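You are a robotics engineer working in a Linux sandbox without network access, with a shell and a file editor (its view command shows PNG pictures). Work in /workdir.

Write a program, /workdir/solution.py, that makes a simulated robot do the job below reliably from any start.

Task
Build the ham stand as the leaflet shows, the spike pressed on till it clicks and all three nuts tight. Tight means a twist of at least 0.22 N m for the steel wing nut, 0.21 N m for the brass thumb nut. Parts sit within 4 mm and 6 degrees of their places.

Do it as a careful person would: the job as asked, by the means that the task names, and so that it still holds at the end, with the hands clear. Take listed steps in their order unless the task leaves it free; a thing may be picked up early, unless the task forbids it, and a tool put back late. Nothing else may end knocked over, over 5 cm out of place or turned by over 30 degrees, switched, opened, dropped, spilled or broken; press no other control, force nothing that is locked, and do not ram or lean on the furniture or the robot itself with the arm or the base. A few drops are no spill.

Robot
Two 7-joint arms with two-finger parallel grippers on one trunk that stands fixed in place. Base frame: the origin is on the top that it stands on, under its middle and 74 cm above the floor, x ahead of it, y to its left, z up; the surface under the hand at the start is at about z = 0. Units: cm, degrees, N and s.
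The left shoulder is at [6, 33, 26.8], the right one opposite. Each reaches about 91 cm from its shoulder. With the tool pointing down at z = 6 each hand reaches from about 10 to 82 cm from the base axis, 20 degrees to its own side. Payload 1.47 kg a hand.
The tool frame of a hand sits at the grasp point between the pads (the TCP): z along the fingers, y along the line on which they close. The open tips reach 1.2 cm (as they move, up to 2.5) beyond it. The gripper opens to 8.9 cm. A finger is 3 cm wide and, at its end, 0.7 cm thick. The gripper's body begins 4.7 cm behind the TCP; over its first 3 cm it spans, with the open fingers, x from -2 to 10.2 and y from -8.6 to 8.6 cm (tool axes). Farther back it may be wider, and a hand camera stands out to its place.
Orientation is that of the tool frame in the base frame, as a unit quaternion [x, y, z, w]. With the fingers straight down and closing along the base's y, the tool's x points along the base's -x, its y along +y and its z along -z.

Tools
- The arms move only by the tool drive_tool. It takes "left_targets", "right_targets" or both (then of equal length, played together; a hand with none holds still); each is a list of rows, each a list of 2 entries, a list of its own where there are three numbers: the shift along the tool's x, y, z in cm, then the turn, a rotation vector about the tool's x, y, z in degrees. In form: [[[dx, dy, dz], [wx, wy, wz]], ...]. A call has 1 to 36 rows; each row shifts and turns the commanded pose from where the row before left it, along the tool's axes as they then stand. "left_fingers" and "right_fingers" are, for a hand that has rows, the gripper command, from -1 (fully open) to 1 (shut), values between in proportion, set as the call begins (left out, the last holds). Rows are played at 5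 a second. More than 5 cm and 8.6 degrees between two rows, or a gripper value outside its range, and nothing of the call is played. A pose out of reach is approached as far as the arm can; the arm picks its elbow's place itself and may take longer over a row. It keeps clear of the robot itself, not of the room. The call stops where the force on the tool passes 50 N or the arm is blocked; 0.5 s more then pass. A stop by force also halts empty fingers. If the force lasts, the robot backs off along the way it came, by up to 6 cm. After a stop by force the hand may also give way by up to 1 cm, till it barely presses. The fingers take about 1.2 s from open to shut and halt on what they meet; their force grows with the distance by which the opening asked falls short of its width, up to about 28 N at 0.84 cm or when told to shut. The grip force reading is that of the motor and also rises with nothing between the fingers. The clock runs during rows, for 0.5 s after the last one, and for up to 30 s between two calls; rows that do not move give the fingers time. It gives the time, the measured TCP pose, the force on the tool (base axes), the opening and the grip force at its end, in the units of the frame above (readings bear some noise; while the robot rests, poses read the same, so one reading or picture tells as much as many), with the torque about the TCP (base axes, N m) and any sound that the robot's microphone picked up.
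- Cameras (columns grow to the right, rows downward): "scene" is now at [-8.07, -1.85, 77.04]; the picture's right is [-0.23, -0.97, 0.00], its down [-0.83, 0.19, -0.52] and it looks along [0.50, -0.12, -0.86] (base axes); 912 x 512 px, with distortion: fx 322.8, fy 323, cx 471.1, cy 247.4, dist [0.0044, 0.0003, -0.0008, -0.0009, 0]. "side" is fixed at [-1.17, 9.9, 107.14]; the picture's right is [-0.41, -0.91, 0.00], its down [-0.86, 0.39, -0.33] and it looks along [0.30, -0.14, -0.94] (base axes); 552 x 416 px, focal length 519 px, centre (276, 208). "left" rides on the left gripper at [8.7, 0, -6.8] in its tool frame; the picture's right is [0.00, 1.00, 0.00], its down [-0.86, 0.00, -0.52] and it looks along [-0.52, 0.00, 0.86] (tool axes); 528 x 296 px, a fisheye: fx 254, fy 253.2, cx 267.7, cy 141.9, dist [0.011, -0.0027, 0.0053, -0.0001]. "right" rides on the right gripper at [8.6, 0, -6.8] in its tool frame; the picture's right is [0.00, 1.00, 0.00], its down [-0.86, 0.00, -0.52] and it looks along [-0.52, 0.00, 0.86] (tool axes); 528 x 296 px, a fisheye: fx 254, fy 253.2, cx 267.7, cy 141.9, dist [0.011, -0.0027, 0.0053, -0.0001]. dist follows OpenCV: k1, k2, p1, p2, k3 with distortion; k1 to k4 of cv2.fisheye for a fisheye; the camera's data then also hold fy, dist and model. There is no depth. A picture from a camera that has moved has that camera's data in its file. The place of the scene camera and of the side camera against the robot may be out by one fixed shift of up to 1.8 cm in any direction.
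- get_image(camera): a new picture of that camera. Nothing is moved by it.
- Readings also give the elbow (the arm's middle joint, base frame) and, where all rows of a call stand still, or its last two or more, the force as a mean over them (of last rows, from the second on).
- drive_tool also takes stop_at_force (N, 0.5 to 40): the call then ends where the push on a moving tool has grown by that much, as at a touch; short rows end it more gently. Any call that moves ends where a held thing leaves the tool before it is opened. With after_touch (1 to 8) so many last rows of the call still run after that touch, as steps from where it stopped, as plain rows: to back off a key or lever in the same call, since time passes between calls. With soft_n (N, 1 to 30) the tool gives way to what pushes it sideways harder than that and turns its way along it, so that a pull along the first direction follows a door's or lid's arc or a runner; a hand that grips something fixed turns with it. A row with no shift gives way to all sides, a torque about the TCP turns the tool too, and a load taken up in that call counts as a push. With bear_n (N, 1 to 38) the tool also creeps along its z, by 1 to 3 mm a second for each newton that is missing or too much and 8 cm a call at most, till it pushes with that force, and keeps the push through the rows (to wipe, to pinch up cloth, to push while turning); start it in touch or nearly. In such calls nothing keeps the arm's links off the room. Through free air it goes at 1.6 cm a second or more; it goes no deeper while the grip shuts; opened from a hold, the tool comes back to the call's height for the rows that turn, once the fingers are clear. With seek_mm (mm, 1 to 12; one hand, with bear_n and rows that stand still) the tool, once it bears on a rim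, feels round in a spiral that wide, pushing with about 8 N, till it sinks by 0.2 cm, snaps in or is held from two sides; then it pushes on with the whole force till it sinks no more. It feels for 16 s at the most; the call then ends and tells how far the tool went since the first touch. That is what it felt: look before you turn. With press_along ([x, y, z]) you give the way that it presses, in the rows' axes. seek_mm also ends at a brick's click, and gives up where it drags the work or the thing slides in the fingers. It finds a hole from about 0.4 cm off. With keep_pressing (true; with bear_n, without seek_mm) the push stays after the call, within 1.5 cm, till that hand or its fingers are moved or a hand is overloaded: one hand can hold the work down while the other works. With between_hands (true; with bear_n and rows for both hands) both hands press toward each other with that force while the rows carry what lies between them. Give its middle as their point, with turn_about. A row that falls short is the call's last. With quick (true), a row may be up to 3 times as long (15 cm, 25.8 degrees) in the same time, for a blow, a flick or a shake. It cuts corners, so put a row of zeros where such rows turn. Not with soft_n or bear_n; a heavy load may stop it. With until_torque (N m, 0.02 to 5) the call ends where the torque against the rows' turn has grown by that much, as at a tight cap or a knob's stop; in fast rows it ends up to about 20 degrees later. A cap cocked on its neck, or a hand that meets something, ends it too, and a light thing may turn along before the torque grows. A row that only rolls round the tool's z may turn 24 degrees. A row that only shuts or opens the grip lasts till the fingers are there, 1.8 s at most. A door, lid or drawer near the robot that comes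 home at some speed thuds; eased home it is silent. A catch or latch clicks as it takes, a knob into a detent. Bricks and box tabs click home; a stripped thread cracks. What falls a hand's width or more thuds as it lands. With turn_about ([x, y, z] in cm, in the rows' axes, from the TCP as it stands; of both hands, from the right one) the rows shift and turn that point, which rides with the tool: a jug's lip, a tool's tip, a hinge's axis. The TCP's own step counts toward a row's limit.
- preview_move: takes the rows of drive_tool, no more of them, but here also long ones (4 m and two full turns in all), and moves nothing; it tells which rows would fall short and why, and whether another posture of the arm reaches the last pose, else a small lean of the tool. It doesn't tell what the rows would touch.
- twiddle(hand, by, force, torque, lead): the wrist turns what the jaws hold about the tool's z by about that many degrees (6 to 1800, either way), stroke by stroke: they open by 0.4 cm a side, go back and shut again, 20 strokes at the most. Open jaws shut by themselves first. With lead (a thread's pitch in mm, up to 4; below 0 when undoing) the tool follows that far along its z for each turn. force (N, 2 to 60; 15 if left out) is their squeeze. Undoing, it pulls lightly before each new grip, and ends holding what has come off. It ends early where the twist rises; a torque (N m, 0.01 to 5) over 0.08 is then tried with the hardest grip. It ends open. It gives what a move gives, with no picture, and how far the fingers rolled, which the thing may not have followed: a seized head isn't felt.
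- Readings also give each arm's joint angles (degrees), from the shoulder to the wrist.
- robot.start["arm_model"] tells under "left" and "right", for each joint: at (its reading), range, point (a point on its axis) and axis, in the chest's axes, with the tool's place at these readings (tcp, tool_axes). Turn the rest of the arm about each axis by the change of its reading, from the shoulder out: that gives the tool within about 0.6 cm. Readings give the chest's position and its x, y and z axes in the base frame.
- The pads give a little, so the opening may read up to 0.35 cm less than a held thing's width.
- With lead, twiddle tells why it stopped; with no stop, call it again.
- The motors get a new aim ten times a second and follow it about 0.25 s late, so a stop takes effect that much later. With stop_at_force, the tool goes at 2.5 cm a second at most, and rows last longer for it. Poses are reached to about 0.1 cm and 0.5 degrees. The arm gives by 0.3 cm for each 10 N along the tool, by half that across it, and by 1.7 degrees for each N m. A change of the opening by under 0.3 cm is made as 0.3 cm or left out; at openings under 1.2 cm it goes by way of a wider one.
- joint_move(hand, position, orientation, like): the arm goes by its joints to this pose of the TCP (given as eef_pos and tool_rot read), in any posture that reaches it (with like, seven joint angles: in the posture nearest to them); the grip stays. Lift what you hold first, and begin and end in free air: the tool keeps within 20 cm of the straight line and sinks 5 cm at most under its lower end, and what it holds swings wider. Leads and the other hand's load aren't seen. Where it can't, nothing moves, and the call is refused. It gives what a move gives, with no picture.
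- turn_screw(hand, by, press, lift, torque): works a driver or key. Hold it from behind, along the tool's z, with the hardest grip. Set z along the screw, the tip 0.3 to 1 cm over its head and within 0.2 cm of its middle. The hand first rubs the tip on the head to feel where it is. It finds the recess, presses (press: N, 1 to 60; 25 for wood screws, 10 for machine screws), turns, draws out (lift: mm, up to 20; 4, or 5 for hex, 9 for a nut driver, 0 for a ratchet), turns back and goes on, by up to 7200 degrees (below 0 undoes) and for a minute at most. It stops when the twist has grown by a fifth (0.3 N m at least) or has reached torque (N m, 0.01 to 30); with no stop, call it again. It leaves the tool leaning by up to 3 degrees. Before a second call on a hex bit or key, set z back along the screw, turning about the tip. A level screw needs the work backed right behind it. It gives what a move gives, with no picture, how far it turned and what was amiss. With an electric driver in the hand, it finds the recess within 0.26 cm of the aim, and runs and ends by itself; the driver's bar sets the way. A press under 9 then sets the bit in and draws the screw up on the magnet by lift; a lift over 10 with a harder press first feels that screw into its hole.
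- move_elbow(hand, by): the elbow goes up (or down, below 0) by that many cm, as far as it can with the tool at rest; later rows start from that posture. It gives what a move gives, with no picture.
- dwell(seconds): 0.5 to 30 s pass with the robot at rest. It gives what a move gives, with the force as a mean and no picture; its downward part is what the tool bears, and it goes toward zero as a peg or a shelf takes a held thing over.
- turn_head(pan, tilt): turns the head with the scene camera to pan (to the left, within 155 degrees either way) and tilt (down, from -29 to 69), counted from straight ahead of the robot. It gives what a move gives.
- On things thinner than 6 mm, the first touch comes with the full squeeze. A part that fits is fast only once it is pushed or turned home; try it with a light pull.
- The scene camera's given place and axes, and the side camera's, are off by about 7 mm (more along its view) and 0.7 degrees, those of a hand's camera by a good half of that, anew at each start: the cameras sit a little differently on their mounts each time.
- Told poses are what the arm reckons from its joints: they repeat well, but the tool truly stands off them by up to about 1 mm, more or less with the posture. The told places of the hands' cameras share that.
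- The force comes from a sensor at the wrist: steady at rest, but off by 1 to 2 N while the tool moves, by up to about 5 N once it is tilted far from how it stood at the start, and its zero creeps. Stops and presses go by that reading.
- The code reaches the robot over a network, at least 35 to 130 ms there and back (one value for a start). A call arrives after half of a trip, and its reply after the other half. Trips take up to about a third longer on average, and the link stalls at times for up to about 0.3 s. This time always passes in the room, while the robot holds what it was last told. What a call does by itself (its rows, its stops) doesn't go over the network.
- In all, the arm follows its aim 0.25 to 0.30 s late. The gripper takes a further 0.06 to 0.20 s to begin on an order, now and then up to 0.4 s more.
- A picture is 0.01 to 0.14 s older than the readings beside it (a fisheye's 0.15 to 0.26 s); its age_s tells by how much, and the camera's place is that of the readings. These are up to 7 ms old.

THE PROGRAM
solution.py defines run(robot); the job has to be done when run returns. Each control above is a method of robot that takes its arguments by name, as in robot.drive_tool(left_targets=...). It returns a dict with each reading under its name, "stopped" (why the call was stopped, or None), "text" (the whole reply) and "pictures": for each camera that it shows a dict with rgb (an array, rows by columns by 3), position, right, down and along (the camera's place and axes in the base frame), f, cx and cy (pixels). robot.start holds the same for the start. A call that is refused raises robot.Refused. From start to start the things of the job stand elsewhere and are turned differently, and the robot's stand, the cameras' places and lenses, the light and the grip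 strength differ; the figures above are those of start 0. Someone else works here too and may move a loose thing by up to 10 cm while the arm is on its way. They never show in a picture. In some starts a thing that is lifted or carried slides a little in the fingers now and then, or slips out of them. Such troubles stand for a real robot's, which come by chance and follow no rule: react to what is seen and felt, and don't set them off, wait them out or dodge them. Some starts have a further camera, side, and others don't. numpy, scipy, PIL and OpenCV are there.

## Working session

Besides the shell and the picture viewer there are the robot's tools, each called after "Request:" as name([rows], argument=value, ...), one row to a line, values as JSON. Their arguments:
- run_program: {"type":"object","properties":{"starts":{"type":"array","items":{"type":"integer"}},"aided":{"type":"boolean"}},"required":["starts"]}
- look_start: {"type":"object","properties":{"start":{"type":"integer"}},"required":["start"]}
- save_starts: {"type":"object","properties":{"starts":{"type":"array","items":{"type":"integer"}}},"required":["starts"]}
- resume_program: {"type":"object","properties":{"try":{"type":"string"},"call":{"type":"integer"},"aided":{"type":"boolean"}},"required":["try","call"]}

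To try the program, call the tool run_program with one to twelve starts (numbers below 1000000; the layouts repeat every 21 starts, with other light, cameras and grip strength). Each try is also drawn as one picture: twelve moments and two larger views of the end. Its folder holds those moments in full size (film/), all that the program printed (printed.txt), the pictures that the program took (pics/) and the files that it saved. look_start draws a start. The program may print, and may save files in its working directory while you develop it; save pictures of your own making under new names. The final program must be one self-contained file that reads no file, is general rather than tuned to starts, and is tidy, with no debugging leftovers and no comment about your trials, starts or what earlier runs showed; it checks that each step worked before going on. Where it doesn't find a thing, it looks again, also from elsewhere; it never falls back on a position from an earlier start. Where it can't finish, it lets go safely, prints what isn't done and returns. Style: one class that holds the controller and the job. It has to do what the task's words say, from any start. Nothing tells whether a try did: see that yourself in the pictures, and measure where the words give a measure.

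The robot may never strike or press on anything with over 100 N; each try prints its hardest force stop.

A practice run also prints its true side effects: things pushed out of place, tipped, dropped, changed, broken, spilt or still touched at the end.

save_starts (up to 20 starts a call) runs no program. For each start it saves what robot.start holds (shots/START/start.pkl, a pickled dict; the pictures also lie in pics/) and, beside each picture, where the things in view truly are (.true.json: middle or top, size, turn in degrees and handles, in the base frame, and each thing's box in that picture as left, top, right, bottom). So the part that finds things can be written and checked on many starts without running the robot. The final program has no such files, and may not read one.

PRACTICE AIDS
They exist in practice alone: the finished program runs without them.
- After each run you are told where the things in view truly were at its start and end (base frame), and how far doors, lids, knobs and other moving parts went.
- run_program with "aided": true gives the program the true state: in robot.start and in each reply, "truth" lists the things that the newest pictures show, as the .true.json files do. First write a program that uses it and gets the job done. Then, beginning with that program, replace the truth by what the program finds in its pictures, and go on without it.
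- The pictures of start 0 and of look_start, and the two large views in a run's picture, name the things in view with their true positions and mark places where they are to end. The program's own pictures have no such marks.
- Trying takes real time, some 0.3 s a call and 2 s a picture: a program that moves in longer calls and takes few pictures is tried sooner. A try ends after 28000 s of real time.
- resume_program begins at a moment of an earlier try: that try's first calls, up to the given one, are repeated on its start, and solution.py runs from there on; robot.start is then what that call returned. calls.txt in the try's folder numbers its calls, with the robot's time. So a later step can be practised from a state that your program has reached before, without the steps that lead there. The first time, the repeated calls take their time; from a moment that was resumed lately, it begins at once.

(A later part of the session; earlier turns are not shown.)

```bash
cd /workdir; cat src/c2_pictures.py src/c3_head.py src/d_arm.py
```

```text
# Each material's ranges of warmth, greenness and lightness: logarithms against the blue table.
MATERIALS = {
    "table": ((-0.25, 0.16), (-0.07, 0.07), (-0.8, 0.4)),
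    "wood": ((0.7, 1.4), (-0.055, 0.07), (-0.8, 1.0)),
    "brown": ((0.56, 1.4), (-0.2, -0.05), (-1.8, -0.15)),
    "red": ((0.7, 3.0), (-1.5, -0.22), (-2.0, 0.5)),
    "brass": ((0.7, 3.0), (0.075, 1.0), (-1.2, 1.0)),
    "black": ((0.27, 0.56), (-0.12, 0.03), (-2.0, -0.22)),
    "steel": ((0.17, 0.62), (-0.1, 0.04), (0.13, 2.0)),
    "pale": ((0.3, 1.5), (-0.3, 0.2), (-1.0, 2.0))}


def material_maps(rgb):
    """For each material, how surely each pixel shows it, from 0 to 1."""
    logs = np.log(cv2.GaussianBlur(rgb.astype(np.float32), (0, 0), 0.7) + 6)
    blueness = np.where(logs[..., 1] > np.log(45), logs[..., 2] - logs[..., 0], -1)
    table = np.median(logs[blueness >= np.percentile(blueness, 98) - 0.15], axis=0)
    red, green, blue = np.moveaxis(logs - table, 2, 0)
    features = (red - blue, green - (red + blue) / 2, (red + green + blue) / 3)
    return {name: np.prod([np.clip(0.5 + np.minimum(value - low, high - value) / blur, 0, 1)
                           for value, (low, high), blur in zip(features, ranges, (0.14, 0.04, 0.2))],
                          axis=0) for name, ranges in MATERIALS.items()}


def pixels(lens, points):
    """Where points of a fisheye camera's own frame lie in its picture."""
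    off_axis = np.hypot(points[..., 0], points[..., 1]) + 1e-9
    angle = np.arctan2(off_axis, points[..., 2])
    scale = angle * np.polyval([*lens["dist"][::-1], 1], angle ** 2) / off_axis
    return points[..., :2] * scale[..., None] * (lens["f"], lens["fy"]) + (lens["cx"], lens["cy"])


def sight_lines(lens, places):
    """The directions, in a fisheye camera's own frame, that pixels look along."""
    flat = (places - (lens["cx"], lens["cy"])) / (lens["f"], lens["fy"])
    angle = radius = np.linalg.norm(flat, axis=-1, keepdims=True)
    for _ in range(4):
        angle = radius / np.polyval([*lens["dist"][::-1], 1], angle ** 2)
    return np.concatenate([unit(flat) * np.sin(angle), np.cos(angle)], axis=-1)


def sample(image, places, smooth=cv2.INTER_LINEAR):
    """The image at a table of pixel places; zero beyond its border."""
    return cv2.remap(image, places.astype(np.float32), None, smooth)


def nearest_edges(image, places, across, window):
    """How far across its line each place lies from the picture's edge there, and how clear it is."""
    steps = np.arange(-window - 1.5, window + 1.6, 0.5)
    lines = places[:, None] + steps[:, None] * across[:, None]
    along = across[:, None, ::-1] * (0.8, -0.8)
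    profile = sum(sample(image, lines + k * along, cv2.INTER_CUBIC) for k in (-1, 0, 1)) / 3
    slope = np.linalg.norm(profile[:, 3:] - profile[:, :-3], axis=2) / 1.5
    steps = (steps[4:-1] + steps[1:-4]) / 2
    before, here, after = slope[:, :-2], slope[:, 1:-1], slope[:, 2:]
    merit = here * ((here >= before) & (here > after)) * np.exp(-(steps / window) ** 2 / 0.72)
    best = np.arange(len(places)), merit.argmax(axis=1)
    fraction = 0.25 * (before - after) / np.minimum(before - 2 * here + after, -1e-6)
    return (steps[best[1]] + np.clip(fraction[best], -0.5, 0.5),
            np.clip((here[best] - 3) / 12, 0, 1) * (merit[best] > 0))


class HamStand:
    """Finds the parts with the hands' cameras and builds the stand, step by step.

    A thing has a pose (where it is or was last; sure, if it has been seen there). While it is held
    it has a hand and a grip, its pose in the tool frame. Once mounted it has a host and a seat,
    its pose in the host's frame. Whatever goes amiss raises a RuntimeError and is tried again.
    """

    def __init__(self, robot):
        self.robot = robot
        self.readings = dict(robot.start)
        self.arms = {hand: self.read_arm(hand) for hand in HANDS}
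        self.mounts = {hand: np.eye(4) for hand in HANDS}
        self.calibrated = set()
        self.grippers, self.barred = {}, []
        self.settled, self.parking, self.clicked = True, False, False
        self.table = Record(pose=np.eye(4), half=np.array([150, 150]))
        self.things = [Record(kind=kind, shape=kind.shape, pose=None, sure=False, hand=None,
                              grip=None, plan=None, host=None, seat=None, done=False)
                       for kind in [BOARD, LEAFLET] + [step[0] for step in STEPS]]
        self.board = self.things[0]
    # ------------------------------------------------------------------ readings

    def call(self, control, **arguments):
        try:
            reply = getattr(self.robot, control)(**arguments)
        except self.robot.Refused as refusal:
            raise RuntimeError(f"{control} was refused: {refusal}")
        self.readings.update(reply)
        self.settled = control == "dwell"
        self.clicked |= "heard: snap" in reply["text"]
        return reply

    def tool(self, hand):
        return pose(self.readings[hand + "_eef_pos"],
                    Rotation.from_quat(self.readings[hand + "_tool_rot"]).as_matrix())

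    def joints(self, hand):
        return np.array(self.readings[hand + "_joint angles"], float)

    def width(self, hand):
        return self.readings[hand + "_width"]

    def force(self, hand):
        return np.array(self.readings[hand + "_ft_force"], float)

    def rest(self, seconds=0.5):
        return self.call("dwell", seconds=seconds)

    # ---------------------------------------------------------------- kinematics

    def read_arm(self, hand):
        """The arm's joint axes, tool and collision balls with all joints at zero."""
        model = self.robot.start["arm_model"][hand]
        chain = pose(self.readings["chest position"], np.array(self.readings["chest axes"]).T)
        points, axes = [], []
        for angle, point, axis in zip(model["at"], np.array(model["point"]), model["axis"]):
            points.append(carry(chain, point[None])[0])
            axes.append(chain[:3, :3] @ unit(axis))
            chain = chain @ pose(point) @ turn(axis, -angle) @ pose(-point)
        tool = chain @ pose(model["tcp"], np.array(model["tool_axes"]).T)
        mirror = (1, 1 if hand == "right" else -1, 1)
        return Record(points=np.array(points), axes=np.array(axes), tool=tool,
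                      limits=np.array(model["range"]).T, shoulder=points[0],
                      link=np.r_[ARM_BALLS[:, 0], [7] * len(HAND_BALLS)].astype(int),
                      balls=np.vstack([points[0] + ARM_BALLS[:, 1:4] * mirror,
                                       carry(tool, HAND_BALLS[:, :3])]),
                      radii=np.r_[ARM_BALLS[:, 4], HAND_BALLS[:, 3]])

    def links(self, hand, joints):
        """For each row of joint angles, how the base and the seven links are moved."""
        arm = self.arms[hand]
        joints = np.radians(np.atleast_2d(joints))
        frames = np.tile(np.eye(4), (8, len(joints), 1, 1))
        for k, (point, axis) in enumerate(zip(arm.points, arm.axes)):
            step = frames[0].copy()
            step[:, :3, :3] = Rotation.from_rotvec(joints[:, k, None] * axis).as_matrix()
            step[:, :3, 3] = point - step[:, :3, :3] @ point
            frames[k + 1] = frames[k] @ step
        return frames

    def tool_at(self, hand, joints):
        return self.links(hand, joints)[7] @ self.arms[hand].tool

    def balls(self, hand, joints):
        arm = self.arms[hand]
        frames = self.links(hand, joints)[arm.link]
        return np.einsum("bnij,bj->nbi", frames[..., :3, :], np.c_[arm.balls, arm.link * 0 + 1])

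    def solve(self, hand, goals, seeds, rounds=25):
        """Joint angles for tool poses, with each seed's third joint kept; NaN where it fails."""
        arm, free = self.arms[hand], [0, 1, 3, 4, 5, 6]
        joints = np.array(seeds, float)
        busy = np.arange(len(joints))
        for _ in range(rounds):
            frames = self.links(hand, joints[busy])
            tools = frames[7] @ arm.tool
            twist = goals[busy, :3, :3] @ tools[:, :3, :3].transpose(0, 2, 1)
            error = np.c_[(goals[busy, :3, 3] - tools[:, :3, 3]) / 30,
                          Rotation.from_matrix(twist).as_rotvec()]
            axes = np.einsum("knij,kj->nki", frames[free][..., :3, :3], arm.axes[free])
            points = np.einsum("knij,kj->nki", frames[free][..., :3, :],
                               np.c_[arm.points[free], np.ones(6)])
            slopes = np.dstack([np.cross(axes, tools[:, None, :3, 3] - points) / 30, axes])
            step = np.linalg.solve(slopes @ slopes.transpose(0, 2, 1) + 1e-3 * np.eye(6),
                                   slopes @ error[..., None])[..., 0]
            step /= np.maximum(1, np.abs(step).max(axis=1, keepdims=True) / 0.5)
            joints[np.ix_(busy, free)] += np.degrees(step)
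            busy = busy[np.linalg.norm(error, axis=1) > 1e-3]
            if not len(busy):
                break
        joints[busy] = np.nan
        middle = arm.limits.mean(axis=0)
        return (joints - middle + 180) % 360 - 180 + middle

    def seeds(self, hand, goals, swivel, flipped):
        """Elbow-up postures that point at the goals; a flipped wrist reaches nearer to the base."""
        arm = self.arms[hand]
        towards = goals[:, :3, 3] - 22 * goals[:, :3, 2] - arm.shoulder
        heading = np.degrees(np.arctan2(towards[:, 1], towards[:, 0])) * arm.axes[0, 2]
        wrist = (150 * np.sign(swivel), -50) if flipped else (0, 65)
        seeds = np.tile([0, 5, swivel, 110, *wrist, 0.0], (len(goals), 1))
        seeds[:, 0] = heading - swivel
        twist = self.tool_at(hand, seeds)[:, :3, :3].transpose(0, 2, 1) @ goals[:, :3, :3]
        roll = np.arctan2(twist[:, 1, 0] - twist[:, 0, 1], twist[:, 0, 0] + twist[:, 1, 1])
        seeds[:, 6] = np.degrees(roll) * np.sign(arm.axes[6] @ arm.tool[:3, 2])
        return seeds

    # ----------------------------------------------------------------- clearance

    def own_room(self, hand, joints):
        """Least distance of the arm from itself, the trunk and the other arm's column."""
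        arm, other = self.arms[hand], self.arms[self.other(hand)]
        balls = self.balls(hand, joints)
        inner, outer, links = arm.link <= 2, arm.link >= 5, slice(len(ARM_BALLS) + 1)
        gaps = (np.linalg.norm(balls[:, inner, None] - balls[:, None, outer], axis=3)
                - arm.radii[inner, None] - arm.radii[outer])
        column = np.linalg.norm((other.balls - other.shoulder)[:, :2], axis=1) < 1.5
        fixed = np.vstack([TRUNK_BALLS[2:], np.c_[other.balls[column], other.radii[column]]])
        return np.min([gaps.min(axis=(1, 2)), self.pillar_room(self.tool_at(hand, joints)),
                       self.ball_gap(balls[:, links], arm.radii[links], fixed)], axis=0)

    def pillar_room(self, tools):
        """How far the gripper, open or shut, keeps from the feet and columns of the robot."""
        outline = np.vstack([self.hand_shape(OPEN).probes[::2], self.hand_shape(OPEN).corners,
                             self.hand_shape(1.8, fingers).corners])
        pillars = [(0, 0, 0, 4.2, 5), (-2, 0, -0.1, 3.4, 80)]
        for x, y, _ in (arm.shoulder for arm in self.arms.values()):
            pillars += [(x + 1.3, y, 0, 5.4, 6), (x, y, 0, 5.2, 30)]
        room = np.full(len(tools), 8.0)
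        for x, y, slant, radius, top in pillars:
            near = np.linalg.norm(tools[:, :2, 3] - (x, y), axis=1) < 28
            xs, ys, zs = np.moveaxis(carry(tools[near], outline), 2, 0)
            gaps = np.maximum(np.hypot(xs - x - slant * zs, ys - y) - radius, zs - top - 1)
            room[near] = np.minimum(room[near], gaps.min(axis=1) - GUARD)
        return room

    @staticmethod
    def ball_gap(balls, radii, others):
        distances = np.linalg.norm(balls[:, :, None] - others[:, :3], axis=3)
        return (distances - radii[:, None] - others[:, 3]).min(axis=(1, 2))

    def arms_gap(self, hand, joints, other_joints):
        """Least distance between the two arms, with room for the other's fingers."""
        other = self.other(hand)
        others = np.vstack([np.c_[self.balls(other, other_joints)[0], self.arms[other].radii],
                            np.r_[self.tool_at(other, other_joints)[0, :3, 3], 6.0]])
        balls = np.hstack([self.balls(hand, joints), self.tool_at(hand, joints)[:, None, :3, 3]])
        return self.ball_gap(balls, np.r_[self.arms[hand].radii, 3.0], others)

    def obstacles(self, but=()):
        return [thing for thing in self.things if thing.pose is not None
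                and thing.hand is None and not any(thing is skipped for skipped in but)]

    def arm_room(self, hand, joints, but=()):
        """Least distance of the arm's links from the table and the things on it."""
        arm = self.arms[hand]
        moving = (arm.link > 1) & (arm.link < 7)
        balls, radii = self.balls(hand, joints)[:, moving], arm.radii[moving]
        gaps = balls[..., 2] - radii
        for thing in self.obstacles(but):
            local = carry(inverse(thing.pose), balls)
            near = np.linalg.norm(local - thing.shape.middle, axis=2) < thing.shape.radius + 12
            depth = np.max([depth_in(body, local[near]) for body in thing.shape.solids], axis=0)
            gaps[near] = np.minimum(gaps[near], -depth - (radii * near)[near])
        return gaps.min(axis=1)

    def room(self, model, poses, things, enough=4.0):
        """Least distance of a model, at each of its poses, from the things."""
        gaps = np.full(len(poses), float(enough))
        for thing in things:
            local = inverse(thing.pose) @ poses
            middles = carry(local, model.middle[None])[:, 0]
            near = np.flatnonzero(np.linalg.norm(middles - thing.shape.middle, axis=1)
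                                  < model.radius + thing.shape.radius + enough)
            for moved, still, frames in ((model, thing.shape, local[near]),
                                         (thing.shape, model, inverse(local[near]))):
                points = carry(frames, moved.probes)
                low, high = still.corners.min(axis=0), still.corners.max(axis=0)
                row, column = np.nonzero(((points > low - enough) & (points < high + enough))
                                         .all(axis=2))
                depth = np.max([depth_in(body, points[row, column]) for body in still.solids],
                               axis=0)
                np.minimum.at(gaps, near[row], -depth)
        return gaps

    @staticmethod
    def height(model, poses):
        """Least distance of a model, at each of its poses, from the table."""
        return carry(poses, model.corners)[..., 2].min(axis=-1)

    def postures(self, hand, courses, but=()):
        """For each course of tool poses, the best posture at its first pose and what it costs.

        The cost is infinite where the arm cannot follow the course.
        """
        courses = np.asarray(courses)
        low, high = self.arms[hand].limits
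        spare = np.array([15, 12, 15, 3, 12, 12, 12])
        shoulder = np.r_[self.arms[self.other(hand)].shoulder + 5 * Z, 16.0][None]
        best, costs = np.zeros((len(courses), 7)), np.full(len(courses), np.inf)
        for swivel, flipped in SWIVELS:
            rows = np.flatnonzero(costs > 1 + abs(swivel) / 60 + 3 * flipped)
            if not len(rows):
                break
            joints = self.seeds(hand, courses[rows, 0], swivel, flipped)
            cost = np.zeros(len(rows))
            for k in range(courses.shape[1]):
                solved = self.solve(hand, courses[rows, k], joints)
                good = ((solved > low + spare) & (solved < high - spare)).all(axis=1)
                if k:
                    good &= (np.abs(solved - joints) < 75).all(axis=1)
                first = (first if k else solved)[good]
                rows, joints, cost = rows[good], solved[good], cost[good]
                if not len(rows):
                    break
                room = np.minimum(self.own_room(hand, joints), self.arm_room(hand, joints, but))
                slack = (np.minimum(joints - low, high - joints) - spare).min(axis=1)
                crowding = -self.ball_gap(self.balls(hand, joints), self.arms[hand].radii, shoulder)
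                cost = np.maximum(cost, np.where(room < 0.3, np.inf, np.clip(5 - room, 0, 5) ** 2 / 5
                                                 + np.clip(crowding, 0, None) / 2
                                                 + np.clip(25 - slack, 0, 25) / 12))
            cost += abs(swivel) / 60 + 3 * flipped
            better = cost < costs[rows]
            best[rows[better]], costs[rows[better]] = first[better], cost[better]
        return best, costs

    # -------------------------------------------------------------------- motion

    @staticmethod
    def other(hand):
        return HANDS[1 - HANDS.index(hand)]

    def load(self, hand):
        return next((thing for thing in self.things if thing.hand == hand), None)

    def hand_shape(self, width, build=gripper):
        key = round(width * 10), build
        if key not in self.grippers:
            self.grippers[key] = build(key[0] / 10)
        return self.grippers[key]

    def gaps(self, hand, postures):
        """For each posture, the distances that have to be kept on a way through free air."""
        tools, things, load = self.tool_at(hand, postures), self.obstacles(), self.load(hand)
        model = self.hand_shape(self.width(hand))
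        gaps = [self.own_room(hand, postures) + 2.5, self.arm_room(hand, postures),
                self.arms_gap(hand, postures, self.joints(self.other(hand))) + 2.5,
                self.room(model, tools, things), self.height(model, tools)]
        if load:
            gaps += [self.room(load.shape, tools @ load.grip, things),
                     self.height(load.shape, tools @ load.grip)]
        return np.array(gaps)

    def way_is_clear(self, hand, start, end):
        """Near its ends, the way between two postures may be as tight as the ends themselves."""
        way = np.linspace(start, end, int(np.abs(end - start).max() / 2) + 3)
        gaps = self.gaps(hand, way)
        ease = np.clip(1.3 - np.abs(way - way[[0, -1], None]).max(axis=2) / 12, 0, 1)
        allowance = np.clip(BERTH + 0.3 - gaps[:, [0, -1], None], 0, None) * ease
        return (gaps + allowance.max(axis=1)).min() > BERTH

    def raised(self, hand, joints):
        """Postures with the tool drawn back or lifted and, higher up, also made upright."""
        tool = self.tool_at(hand, joints)[0]
        lean = np.cross(tool[:3, 2], -Z)
        upright = pose(tool[:3, 3], turn(lean + 1e-9, np.degrees(np.arccos(
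            np.clip(-tool[2, 2], -1, 1))))[:3, :3] @ tool[:3, :3])
        inward = unit((self.arms[hand].shoulder - tool[:3, 3]) * (1, 1, 0))
        goals = [goal for by in (5, 10, 16) for goal in (shift(z=by) @ tool, tool @ shift(z=-by))]
        goals += [pose(back * inward + Z * max(level - tool[2, 3], 0)) @ start
                  for start in (tool, upright) for level in (24, 38, 52) for back in (0, 12, -10)]
        solved = self.solve(hand, np.array(goals), np.tile(joints, (len(goals), 1)))
        low, high = self.arms[hand].limits
        good = ((solved > low + 3) & (solved < high - 3) & (np.abs(solved - joints) < 100))
        solved = np.vstack([joints, np.unique(solved[good.all(axis=1)].round(1), axis=0)])
        gaps = self.gaps(hand, solved)
        return solved[(gaps > np.minimum(gaps[:, :1] - 0.2, BERTH)).all(axis=0)]

    def route(self, hand, goal):
        """The shortest clear chain of postures to the goal, by way of raised ones if need be."""
        start = self.joints(hand)
        high = [np.r_[joints[0] + joints[2], PARKED[1:6], joints[6]] for joints in (start, goal)]
        stops = np.vstack([self.raised(hand, start), high, self.raised(hand, goal)[::-1]])
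        changes = np.abs(stops[:, None] - stops)
        costs = changes.max(axis=2) + 0.2 * changes.sum(axis=2) + 40
        cleared = set()
        for _ in range(250):
            _, before = dijkstra(costs, indices=0, return_predecessors=True)
            chain = [len(stops) - 1]
            while chain[0] > 0:
                chain.insert(0, before[chain[0]])
            if chain[0] < 0:
                break
            for leg in set(zip(chain, chain[1:])) - cleared:
                if not self.way_is_clear(hand, *stops[list(leg)]):
                    costs[leg] = costs[leg[::-1]] = np.inf
                    break
                cleared.add(leg)
            else:
                return stops[chain[1:]]
        return None

    def travel(self, hand, goal):
        """Takes the arm to a posture by its joints, the other arm giving way."""
        self.make_way(hand, goal)
        route = self.route(hand, goal)
        if route is None:
            raise RuntimeError(f"no clear way for the {hand} arm")
        for end in route:
            start = self.joints(hand)
            change = np.abs(end - start)
            if change.max() < 0.5:
                continue
            legs = int(max(change[:6].max() / 70, change[6] / 170)) + 1
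            for joints in np.linspace(start, end, legs + 1)[1:]:
                tool = self.tool_at(hand, joints)[0]
                reply = self.call("joint_move", hand=hand, position=tool[:3, 3].tolist(),
                                  orientation=Rotation.from_matrix(tool[:3, :3]).as_quat().tolist(),
                                  like=joints.tolist())
                if reply["stopped"]:
                    raise RuntimeError(f"the {hand} arm was stopped: {reply['stopped']}")

    def make_way(self, hand, goal):
        """Parks the other arm, turned away, if it stands near the way to this posture."""
        other = self.other(hand)
        way = np.linspace(self.joints(hand), goal, 12)
        now = self.joints(other)
        if self.parking or self.arms_gap(hand, way, now).min() > 9:
            return
        parks = [np.r_[heading, PARKED[1:6]] for heading in (-70, -40, -100, -10)]
        parks += [np.r_[shoulder, 10, -45 - shoulder, 95, 0, 95] for shoulder in (50, 85, 115)]
        park = max((np.r_[joints, np.clip(now[6], -90, 90)] for joints in parks), key=lambda joints:
                   min(self.arms_gap(hand, way, joints).min(), 12) - np.abs(joints - now).max() / 100)
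        self.parking = True
        try:
            self.travel(other, park)
        finally:
            self.parking = False

    def rows(self, hand, goal, step):
        """The rows that drive the tool straight to a pose, in the whole mm that the arm takes."""
        start = self.tool(hand)
        distance, angle = gap_between(start, goal)
        count = int(max(distance / step, angle / 8)) + 1
        way = np.round(goal[:3, 3] - start[:3, 3], 1) / count
        spin = turn_between(start, goal) / count * (angle > FINEST_TURN)
        rows, axes = [], start[:3, :3]
        for _ in range(count):
            rows.append([(axes.T @ way).tolist(), spin.tolist()])
            axes = axes @ Rotation.from_rotvec(spin, degrees=True).as_matrix()
        return rows

    def approach(self, hand, posture, tool):
        """Goes to a posture from which the tool can drive on to a pose; else that pose is barred."""
        self.barred.append((hand, tool))
        self.travel(hand, posture)
        preview = self.robot.preview_move(**{hand + "_targets": self.rows(hand, tool, 2.0)})
        if "fall short" in preview["text"]:
            raise RuntimeError(f"the {hand} hand cannot reach in there")
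        self.barred.pop()

    def move(self, hand, goal, step=3.0, **options):
        """Drives the tool straight to a pose; tells whether the call was stopped."""
        rows = self.rows(hand, goal, step)
        for first in range(0, len(rows), 36):
            if self.drive(hand, rows[first:first + 36], **options):
                return True
        return False

    def drive(self, hand, rows, **options):
        return self.call("drive_tool", **{hand + "_targets": rows}, **options)["stopped"]

    def lift(self, hand, by, step=1.0, **options):
        return self.move(hand, shift(z=by) @ self.tool(hand), step, **options)

    def set_opening(self, hand, width):
        self.drive(hand, [STILL], **{hand + "_fingers": max(1 - 2 * width / OPEN, -1.0)})
```

```bash
cd /workdir; cat src/e_vision.py src/f_plan.py
```

```text
    # -------------------------------------------------------------------- seeing

    def look(self, hand):
        """Takes a picture with this hand's camera, and notes where the robot then stands."""
        if not self.settled:
            self.rest()
        lens = self.robot.get_image(camera=hand)["pictures"][hand]
        axes = Rotation.from_matrix(np.c_[lens["right"], lens["down"], lens["along"]]).as_matrix()
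        screens, balls = [], [TRUNK_BALLS]
        for side in HANDS:
            arm, load = self.arms[side], self.load(side)
            grip = self.hand_shape(self.width(side), fingers if side == hand else gripper)
            screens += [(None, grip, self.tool(side))]
            screens += [(load, load.shape, self.tool(side) @ load.grip)] if load else []
            shown = arm.link < (6 if side == hand else 8)
            balls.append(np.c_[self.balls(side, self.joints(side))[0], arm.radii + 1][shown])
        return Record(hand=hand, tool=self.tool(hand), told=pose(lens["position"], axes), lens=lens,
                      image=lens["rgb"].astype(np.float32), maps=material_maps(lens["rgb"]),
                      screens=screens, balls=np.vstack(balls), shades=[])

    def eye(self, view):
        return view.told @ self.mounts[view.hand]

    def project(self, view, points):
        eye = self.eye(view)
        return pixels(view.lens, (points - eye[:3, 3]) @ eye[:3, :3])

    def behind_robot(self, view, points, but=None, margin=0.15):
        eye = self.eye(view)[:3, 3]
        rays, centres = points - eye, view.balls[:, :3] - eye
        lengths, along = (rays ** 2).sum(axis=1, keepdims=True), rays @ centres.T
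        nearest = np.clip(along / lengths, 0, 1)
        hidden = (nearest ** 2 * lengths - 2 * nearest * along + (centres ** 2).sum(axis=1)
                  < view.balls[:, 3] ** 2).any(axis=1)
        for owner, model, at in view.screens:
            if owner is None or owner is not but:
                hidden |= self.behind(view, model, at, points, margin)
        return hidden

    def behind(self, view, model, at, points, margin):
        local = carry(inverse(at), np.vstack([self.eye(view)[:3, 3], points]))
        return shadowed(model, local[0], local[1:], margin)

    def known(self, but):
        return [thing for thing in self.obstacles([but]) if thing.sure]

    def in_sight(self, view, points, but=None):
        """Which points the picture shows, given the robot and all things but this one."""
        places = self.project(view, points) - (view.lens["cx"], view.lens["cy"])
        seen = (np.abs(places) < np.array(view.image.shape[1::-1]) / 2 - 14).all(axis=1)
        seen &= np.linalg.norm(places, axis=1) < 1.05 * view.lens["f"]
        seen &= ~self.behind_robot(view, points, but)
        for thing in self.known(but):
            seen &= ~self.behind(view, thing.shape, thing.pose, points, 0.06)
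        return seen

    def open_edges(self, view, thing, at):
        """The points on a thing's edges that a picture would show, were the thing there."""
        model = thing.shape
        eye = carry(inverse(at), self.eye(view)[None, :3, 3])[0]
        facing = (model.normals * unit(eye - model.points)[:, None]).sum(axis=2)
        chosen = np.flatnonzero((facing.max(axis=1) > 0.02)
                                & (model.sharp | (facing.min(axis=1) < 0.02)))
        chosen = chosen[~shadowed(model, eye, model.points[chosen], -0.02)]
        return chosen[self.in_sight(view, carry(at, model.points[chosen]), thing)]

    def edge_misses(self, view, thing, at, chosen, window):
        """Per edge point: its place, pixels missed, their change per cm moved, and clearness."""
        points = carry(at, thing.shape.points[chosen])
        places = self.project(view, points)
        slopes = (self.project(view, points[:, None] + 0.01 * np.eye(3)) - places[:, None]) / 0.01
        along = unit(np.einsum("ni,nij->nj", thing.shape.tangents[chosen] @ at[:3, :3].T, slopes))
        across = along[:, ::-1] * (-1, 1)
        misses, clearness = nearest_edges(view.image, places, across, window)
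        return points, misses, np.einsum("nij,nj->ni", slopes, across), clearness

    def fit(self, thing, at, views, spread, windows=(4, 3, 2, 2, 1.5), axes=np.eye(3), mount=False):
        """Moves a thing's model until its edges lie on those in the pictures.

        Spread is how far, along and about the axes, it may well be off. With mount, the camera's
        seat on the hand is fitted too. Gives the pose and the share of the edges that were found.
        """
        hand = views[0].hand
        spread = np.r_[spread[:3], np.radians(spread[3:]), MOUNT_SPREAD if mount else [1e-6] * 6,
                       np.repeat([0.025 if mount or view.hand in self.calibrated else 0.6
                                  for view in views], 3)]
        total, found = np.zeros(len(spread)), 0.0
        for window in windows:
            pivot = carry(at, thing.shape.middle[None])[0]
            rows, misses, clearness = [], [], []
            for k, view in enumerate(views):
                chosen = self.open_edges(view, thing, at)
                if not len(chosen):
                    continue
                jitter, eye = slice(12 + 3 * k, 15 + 3 * k), self.eye(view)
                points, missed, slopes, clear = self.edge_misses(
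                    view, thing, pose(total[jitter]) @ at, chosen, window)
                row = np.zeros((len(chosen), len(spread)))
                row[:, :12] = np.c_[slopes @ axes, np.cross(points - pivot, slopes) @ axes,
                                    -slopes @ eye[:3, :3],
                                    -np.cross(points - eye[:3, 3], slopes) @ eye[:3, :3]]
                row[:, jitter] = slopes
                rows.append(row), misses.append(missed), clearness.append(clear)
            if not rows:
                return at, 0.0
            rows, misses, clearness = map(np.concatenate, (rows, misses, clearness))
            step = np.zeros(len(spread))
            for k in range(8):
                left = misses - rows @ step
                weights = clearness / (1 + (left / (window * max(0.2, 0.8 - 0.2 * k))) ** 2) / 0.4
                step = np.linalg.solve((rows.T * weights) @ rows + np.diag(spread ** -2),
                                       (rows.T * weights) @ misses - total / spread ** 2)
            total += step
            at = nudged(pose(pivot), np.r_[axes @ step[:3], axes @ step[3:6]]) @ pose(-pivot) @ at
            self.mounts[hand] = self.mounts[hand] @ nudged(np.eye(4), step[6:12] * mount)
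            found = np.mean(np.minimum(2 * clearness, 1) * (np.abs(misses - rows @ step) < 0.8))
        return at, found

    def outline(self, view, kind, at):
        """Points that have to show a part's colour, and points just beside it that must not."""
        model = kind.shape
        eye = carry(inverse(at), self.eye(view)[None, :3, 3])[0]
        rays = unit(model.skin - eye)
        slant = (rays * model.facing).sum(axis=1)
        shown = (slant < -0.15) & ~shadowed(model, eye, model.skin, -0.03)
        if kind.colour == "steel":  # it is bright only where it mirrors what is above the table
            shown &= (rays - 2 * slant[:, None] * model.facing) @ at[2, :3] > 0.15
        margin = max(0.3, 2.5 * np.linalg.norm(eye - model.middle) / view.lens["f"])
        some = slice(None, None, len(model.points) // 150 + 1)
        aside = margin * unit(np.cross(model.points[some] - eye, model.tangents[some]))
        beside = np.vstack([model.points[some] + aside, model.points[some] - aside])
        beside = beside[~shadowed(model, eye, 3 * beside - 2 * eye, 0.6 * margin)]
        return carry(at, model.skin[shown]), carry(at, beside)

    def likeness(self, thing, at, view):
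        """How well a picture shows the thing at this pose, and what share of it could be seen."""
        inside, beside = self.outline(view, thing.kind, at)
        seen = self.in_sight(view, inside, thing)
        if not seen.any():
            return 0.0, 0.0
        on, off = (sample(view.maps[thing.kind.colour], self.project(view, points)[None])[0]
                   for points in (inside, beside))
        return on[seen].mean() - (off * self.in_sight(view, beside, thing)).mean(), seen.mean()

    def ground(self, view):
        """Points at table height behind every third pixel."""
        height, width = view.image.shape[:2]
        eye = self.eye(view)
        rays = sight_lines(view.lens, np.dstack(np.meshgrid(np.arange(1, width, 3),
                                                            np.arange(1, height, 3))))
        rays = rays @ eye[:3, :3].T
        return eye[:3, 3] + rays * eye[2, 3] / np.maximum(-rays[..., 2:], 0.1)

    def unexplained(self, view, but=None):
        """A mask of the table's pixels that neither the robot nor a known thing covers."""
        ground = self.ground(view)
        points = ground.reshape(-1, 3)
        if not view.shades:
            view.shades.append((None, self.behind_robot(view, points, margin=0.4)))
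        covered = view.shades[0][1] | (self.inland(points) < 1.5)
        for thing in self.known(but):
            shade = next((shade for at, shade in view.shades if at is thing.pose), None)
            if shade is None:
                shade = self.behind(view, thing.shape, thing.pose, points, 0.3)
                view.shades.append((thing.pose, shade))
            covered |= shade
        return cv2.resize(1 - covered.reshape(ground.shape[:2]).astype(np.float32),
                          view.image.shape[1::-1])

    def likely_spots(self, kind, rest, layers, area):
        """The places in an area (corner, corner) where the pictures agree on a part's colour."""
        step = np.clip(kind.shape.radius / 5, 0.4, 2)
        skin = carry(rest, kind.shape.skin)[kind.shape.facing @ rest[2, :3] > -0.3]
        height = skin[:, 2].max() if kind.colour == "steel" else skin[:, 2].mean()
        grid = np.dstack(np.broadcast_arrays(
            *np.meshgrid(*[np.arange(low, high, step) for low, high in zip(*area)]), height))
        sums = sum(sample(layer, self.project(view, grid)) for view, layer in layers)
        heat = cv2.GaussianBlur(sums[..., 0] / (sums[..., 1] + 0.7) * (self.inland(grid) > 1),
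                                (0, 0), kind.shape.radius / step / 3)
        peaks = (heat == cv2.dilate(heat, np.ones((9, 9)))) & (heat > 0.04)
        return grid[peaks][np.argsort(-heat[peaks])[:8]] * (1, 1, 0)

    def best_poses(self, kind, rest, layers, spot):
        """Tries a part's outline at places and turns round a spot; gives two scores and poses."""
        def scores(centre, yaws, reach):
            offsets = np.array([(x, y, 0) for x in range(-3, 4) for y in range(-3, 4)]) * reach / 3
            sums = np.zeros((len(yaws), len(offsets), 2))
            for row, yaw in zip(sums, yaws):
                for view, layer in layers:
                    inside, beside = self.outline(view, kind, pose(centre) @ turn(Z, yaw) @ rest)
                    if len(inside):
                        on, off = (sample(layer, self.project(view, points + offsets[:, None]))
                                   .mean(axis=1) for points in (inside, beside))
                        row += on - off * (1, 0)
            table = sums[..., 0] / (sums[..., 1] + 0.25)
            return sorted(zip(table.max(axis=1), yaws, centre + offsets[table.argmax(axis=1)]),
                          key=lambda trial: -trial[0])

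        full = 360 / len(kind.symmetries) if rest[2, 2] ** 2 > 0.99 else 360
        reach = max(kind.shape.radius / 2, 1.2)
        coarse = scores(spot, np.arange(0, full, 15.0), reach)
        turned = [trial for trial in coarse if 60 < (trial[1] - coarse[0][1]) % full < full - 60]
        found = []
        for score, yaw, centre in coarse[:1] + turned[:1]:
            for k in range(1, 4) if score > 0.12 else ():
                score, yaw, centre = scores(centre, yaw + np.array([-15, 0, 15]) / 2 ** k,
                                            reach / 2.5 ** k)[0]
            found.append((score, pose(centre) @ turn(Z, yaw) @ rest))
        return found

    def sightings(self, thing, views, rests, area=TABLE_AREA):
        """What the pictures show that could be this thing, resting: merits and poses, best first."""
        kind, found = thing.kind, []
        layers = [(view, np.dstack([view.maps[kind.colour] * mask, mask]))
                  for view in views for mask in [self.unexplained(view, thing)]]
        for rest in rests:
            for spot in self.likely_spots(kind, rest, layers, area):
                middle = spot + carry(rest, kind.shape.middle[None])[0]
                around = middle + circle(kind.shape.radius / 2, 0, sides=8)
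                best = sorted(layers, key=lambda pair: -sample(
                    pair[1], self.project(pair[0], around)[None])[..., 1].mean()
                    / np.linalg.norm(self.eye(pair[0])[:3, 3] - middle))[:4]
                for score, at in self.best_poses(kind, rest, best, spot):
                    if score > 0.2:
                        at, edges = self.fit(thing, at, [view for view, _ in best], RESTING,
                                             (7, 5, 3, 2) if kind.shape.radius > 15 else (3, 2, 2))
                        found.append((np.sqrt(score * edges), at))
        return sorted(found, key=lambda sighting: -sighting[0])

    def find_table(self, views):
        """The table's top as the smallest rectangle round the blue that the pictures show."""
        self.table, points = Record(pose=np.eye(4), half=np.array([150, 150])), []
        for view in views:
            ground = self.ground(view)
            blue = cv2.erode(view.maps["table"], np.ones((7, 7)))[1::3, 1::3] > 0.7
            near = np.linalg.norm(ground - self.eye(view)[:3, 3], axis=2) < 85
            points.append(ground[blue & near & (self.unexplained(view)[1::3, 1::3] > 0.9)])
        middle, size, angle = cv2.minAreaRect(np.vstack(points)[:, :2].astype(np.float32))
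        self.table = Record(pose=shift(*middle) @ turn(Z, angle), half=np.array(size) / 2)

    def inland(self, points):
        """How far points lie from the table's edge."""
        local = carry(inverse(self.table.pose), points)[..., :2]
        return (self.table.half - np.abs(local)).min(axis=-1).astype(np.float32)

    # ------------------------------------------------------------------ planning

    def leans(self, tools, width, weight):
        """The cost of these tool poses' lean; infinite where the hand would touch the table."""
        lean = np.degrees(np.arccos(np.clip(-tools[..., 2, 2], -1, 1)))
        costs = np.where(lean < 76, lean * weight, np.inf)
        upright = np.isfinite(costs)
        costs[upright] += np.where(self.height(self.hand_shape(width), tools[upright]) > 0.22,
                                   0, np.inf)
        return costs

    def efforts(self, hand, thing, tools, width, rise, loaded, sweep=0):
        """What it costs to take or put a thing at these tool poses, and the postures to start from.

        The empty hand comes or goes along its fingers, the loaded one straight up or down by rise.
        With sweep, the tool also rolls by that much either way.
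        """
        things = self.obstacles([thing])
        fixed = [other for other in things if other.host or other is self.board]
        loose = [other for other in things if not (other.host or other is self.board)]
        wide, shut = self.hand_shape(min(width + GAPE, OPEN)), self.hand_shape(width)
        rolls = [tools @ turn(Z, angle) for angle in range(-sweep, sweep + 1, 45)]
        stages = [(shut, shift(z=rise * share) @ tools) for share in (0, 0.3, 0.6, 1)]
        stages += [(wide, poses) for poses in rolls + [tools @ shift(z=-by) for by in (2, 4, HOVER)]]
        stages += [(self.hand_shape(SWEEP), poses) for poses in rolls if sweep]
        sight = carry(tools, np.linspace(EYE, (0, 0, 0), 14))
        costs = np.zeros(len(tools))
        for other in things:
            local = carry(inverse(other.pose), sight)
            for body in (body for body in other.shape.solids if not body.odd):
                costs[(depth_in(body, local) > 0).any(axis=1)] = 5
        for model, poses in stages:
            rows = np.flatnonzero(np.isfinite(costs))
            room = self.room(model, poses[rows], loose, 1.6)
            clear = (room > 0.35) & (self.room(model, poses[rows], fixed, 0.3) > 0.22)
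            costs[rows] = np.where(clear, np.maximum(costs[rows], 2 * (1.6 - room)), np.inf)
        ends = [tools @ shift(z=-HOVER), shift(z=rise) @ tools][::-1 if loaded else 1]
        courses = np.stack([ends[0], tools, ends[1]] + (
            rolls[len(rolls) // 2::-1] + rolls[1:] if sweep else []), axis=1)
        rows, joints = np.flatnonzero(np.isfinite(costs)), np.zeros((len(tools), 7))
        joints[rows], strain = self.postures(hand, courses[rows], [thing])
        costs[rows] += strain
        return costs, joints

    def cheapest(self, hand, thing, tools, costs, *work):
        """For each row of tool poses: the least cost, its column and the posture to start from."""
        wrists = tools[..., :3, 3] - 22 * tools[..., :3, 2]
        outward = wrists - self.arms[hand].shoulder
        stretch = np.linalg.norm(outward, axis=-1)
        costs = np.where(stretch < 73, costs, np.inf)
        for side, barred in self.barred:
            unlike = np.linalg.norm((tools - barred) * (7, 7, 7, 0.3), axis=(-1, -2))
            costs[(unlike < 2) & (side == hand)] = np.inf
        guesses = (costs + np.clip(np.abs(stretch - 46) - 12, 0, None) / 6
                   + 3 * np.abs((unit(outward)[..., :2] * tools[..., :2, 2]).sum(axis=-1)))
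        tried = np.isfinite(costs) & (guesses.argsort(axis=1).argsort(axis=1)
                                      < max(4, 480 // len(tools)))
        totals, joints = np.full(costs.shape, np.inf), np.zeros(costs.shape + (7,))
        totals[tried], joints[tried] = self.efforts(hand, thing, tools[tried], *work)
        best = np.arange(len(tools)), (totals + costs).argmin(axis=1)
        return (totals + costs)[best], best[1], joints[best]

    def pickups(self, hand, thing, grip, chosen):
        """For some holds of a grip: the cost of taking the thing so, the pose and the posture."""
        tools = grip.tools[chosen]
        if thing.hand:
            return np.full(len(tools), 0 if hand == thing.hand else np.inf), tools, tools
        picks = (thing.pose @ thing.kind.symmetries) @ tools[:, None]
        free = self.room(self.hand_shape(min(grip.width + GAPE, OPEN)), thing.pose @ tools,
                         [thing], 0.4) > 0.3
        costs = np.where(free[:, None], self.leans(picks, grip.width, 1 / 30), np.inf)
        costs, column, starts = self.cheapest(hand, thing, picks, costs, grip.width, LIFT, False)
        return costs, picks[np.arange(len(tools)), column], starts

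    def plan(self, thing, frames, frame_costs, stances, rise, plumb=False):
        """The best hand and hold to take a thing to a frame; None if there is no way.

        The frames differ only in place and heading. A stance is a cost and a pose in such a frame.
        A plumb hold has the tool's z on the thing's own.
        """
        best, kind = Record(cost=np.inf), thing.kind
        grips = kind.grips[:1 if plumb else None]
        if thing.hand:
            grips = [Record(tools=inverse(thing.grip)[None], costs=np.zeros(1),
                            width=thing.plan.width)]
        for grip in grips:
            askew = (np.abs(grip.tools[:, :2, 2:]) > (0.06, 0.3)).any(axis=(1, 2))
            own = np.array([np.where(plumb & askew, np.inf, grip.costs + cost + self.leans(
                frames[0] @ stance @ grip.tools, grip.width, 1 / 30)) for cost, stance in stances])
            picks = (thing.pose @ kind.symmetries) @ grip.tools[:, None]
            guesses = (own + (0 if thing.hand else self.leans(picks, grip.width, 1 / 30)
                              .min(axis=1))).ravel()
            order = np.argsort(guesses)[:np.isfinite(guesses).sum()]
            for batch in np.split(order, [12, 36, 84, 180, 372, 756, 1200])[:-1]:
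                if not len(batch) or guesses[batch[0]] + frame_costs.min() + 0.7 > best.cost:
                    break
                stance, hold = np.divmod(batch, len(grip.tools))
                goals = frames @ np.array([stances[k][1] for k in stance])[:, None]
                for hand in HANDS:
                    costs, picks, starts = self.pickups(hand, thing, grip, hold)
                    costs, frame, ends = self.cheapest(
                        hand, thing, goals @ grip.tools[hold][:, None],
                        (costs + own[stance, hold])[:, None] + frame_costs,
                        grip.width, rise, True, 90 * (plumb and kind.pitch > 0))
                    k = costs.argmin()
                    if costs[k] < best.cost:
                        best = Record(cost=costs[k], hand=hand, start=starts[k], pick=picks[k],
                                      end=ends[k], goal=goals[k, frame[k]],
                                      tool=grip.tools[hold[k]], width=grip.width)
        return best if np.isfinite(best.cost) else None

    def plan_seating(self, thing, seat):
        kind = thing.kind
        turns = SPACER.symmetries if kind.pitch else kind.symmetries
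        return self.plan(thing, seat @ turns, np.zeros(len(turns)), [(0, np.eye(4))],
                         kind.entry + 2.5, kind.pitch > 0 or kind is SPIKE)

    def plan_staging(self, thing, seat):
        """A way to put a thing down, upright if it can be, where a hand can take it to its seat."""
        kind = thing.kind
        spots = np.array([(x, y, 0) for x in range(14, 62, 4) for y in range(-60, 61, 4)], float)
        frames = np.array([pose(spot) for spot in spots])
        room = self.room(shape([lathe([(kind.shape.radius, 0), (kind.shape.radius, 9)], sides=8)],
                               spacing=0.6), frames, self.obstacles([thing]), 9)
        hand = min(HANDS, key=lambda side: np.linalg.norm(self.arms[side].shoulder - seat[:3, 3]))
        reach = np.linalg.norm((spots - self.arms[hand].shoulder)[:, :2], axis=1)
        costs = (9 - room) / 3 + np.clip(np.abs(reach - 42) - 12, 0, None) / 3
        costs += np.linalg.norm(spots - thing.pose[:3, 3], axis=1) / 60
        good = (room > 2.5) & (self.inland(spots) > kind.shape.radius + 8)
        headings = np.array([turn(Z, angle) for angle in range(0, 360, 45)])
        frames = (frames[good, None] @ headings).reshape(-1, 4, 4)
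        costs, stances = np.repeat(costs[good], len(headings)), [(0, np.eye(4))]
        if thing.pose[2, 2] < 0.9 and kind in (SPIKE, WING_NUT):
            for angle in (15, 20, 25, -15, -20, -25):
                tipped = turn(Y, angle)
                stances.append(((angle / 14) ** 2,
                                shift(z=-self.height(kind.shape, tipped)) @ tipped))
        as_it_lies = [(0, pose(-thing.pose[:3, 3] * (1, 1, 0)) @ thing.pose)]
        return (self.plan(thing, frames, costs, stances, LIFT)
                or self.plan(thing, frames, costs, as_it_lies, LIFT))
```

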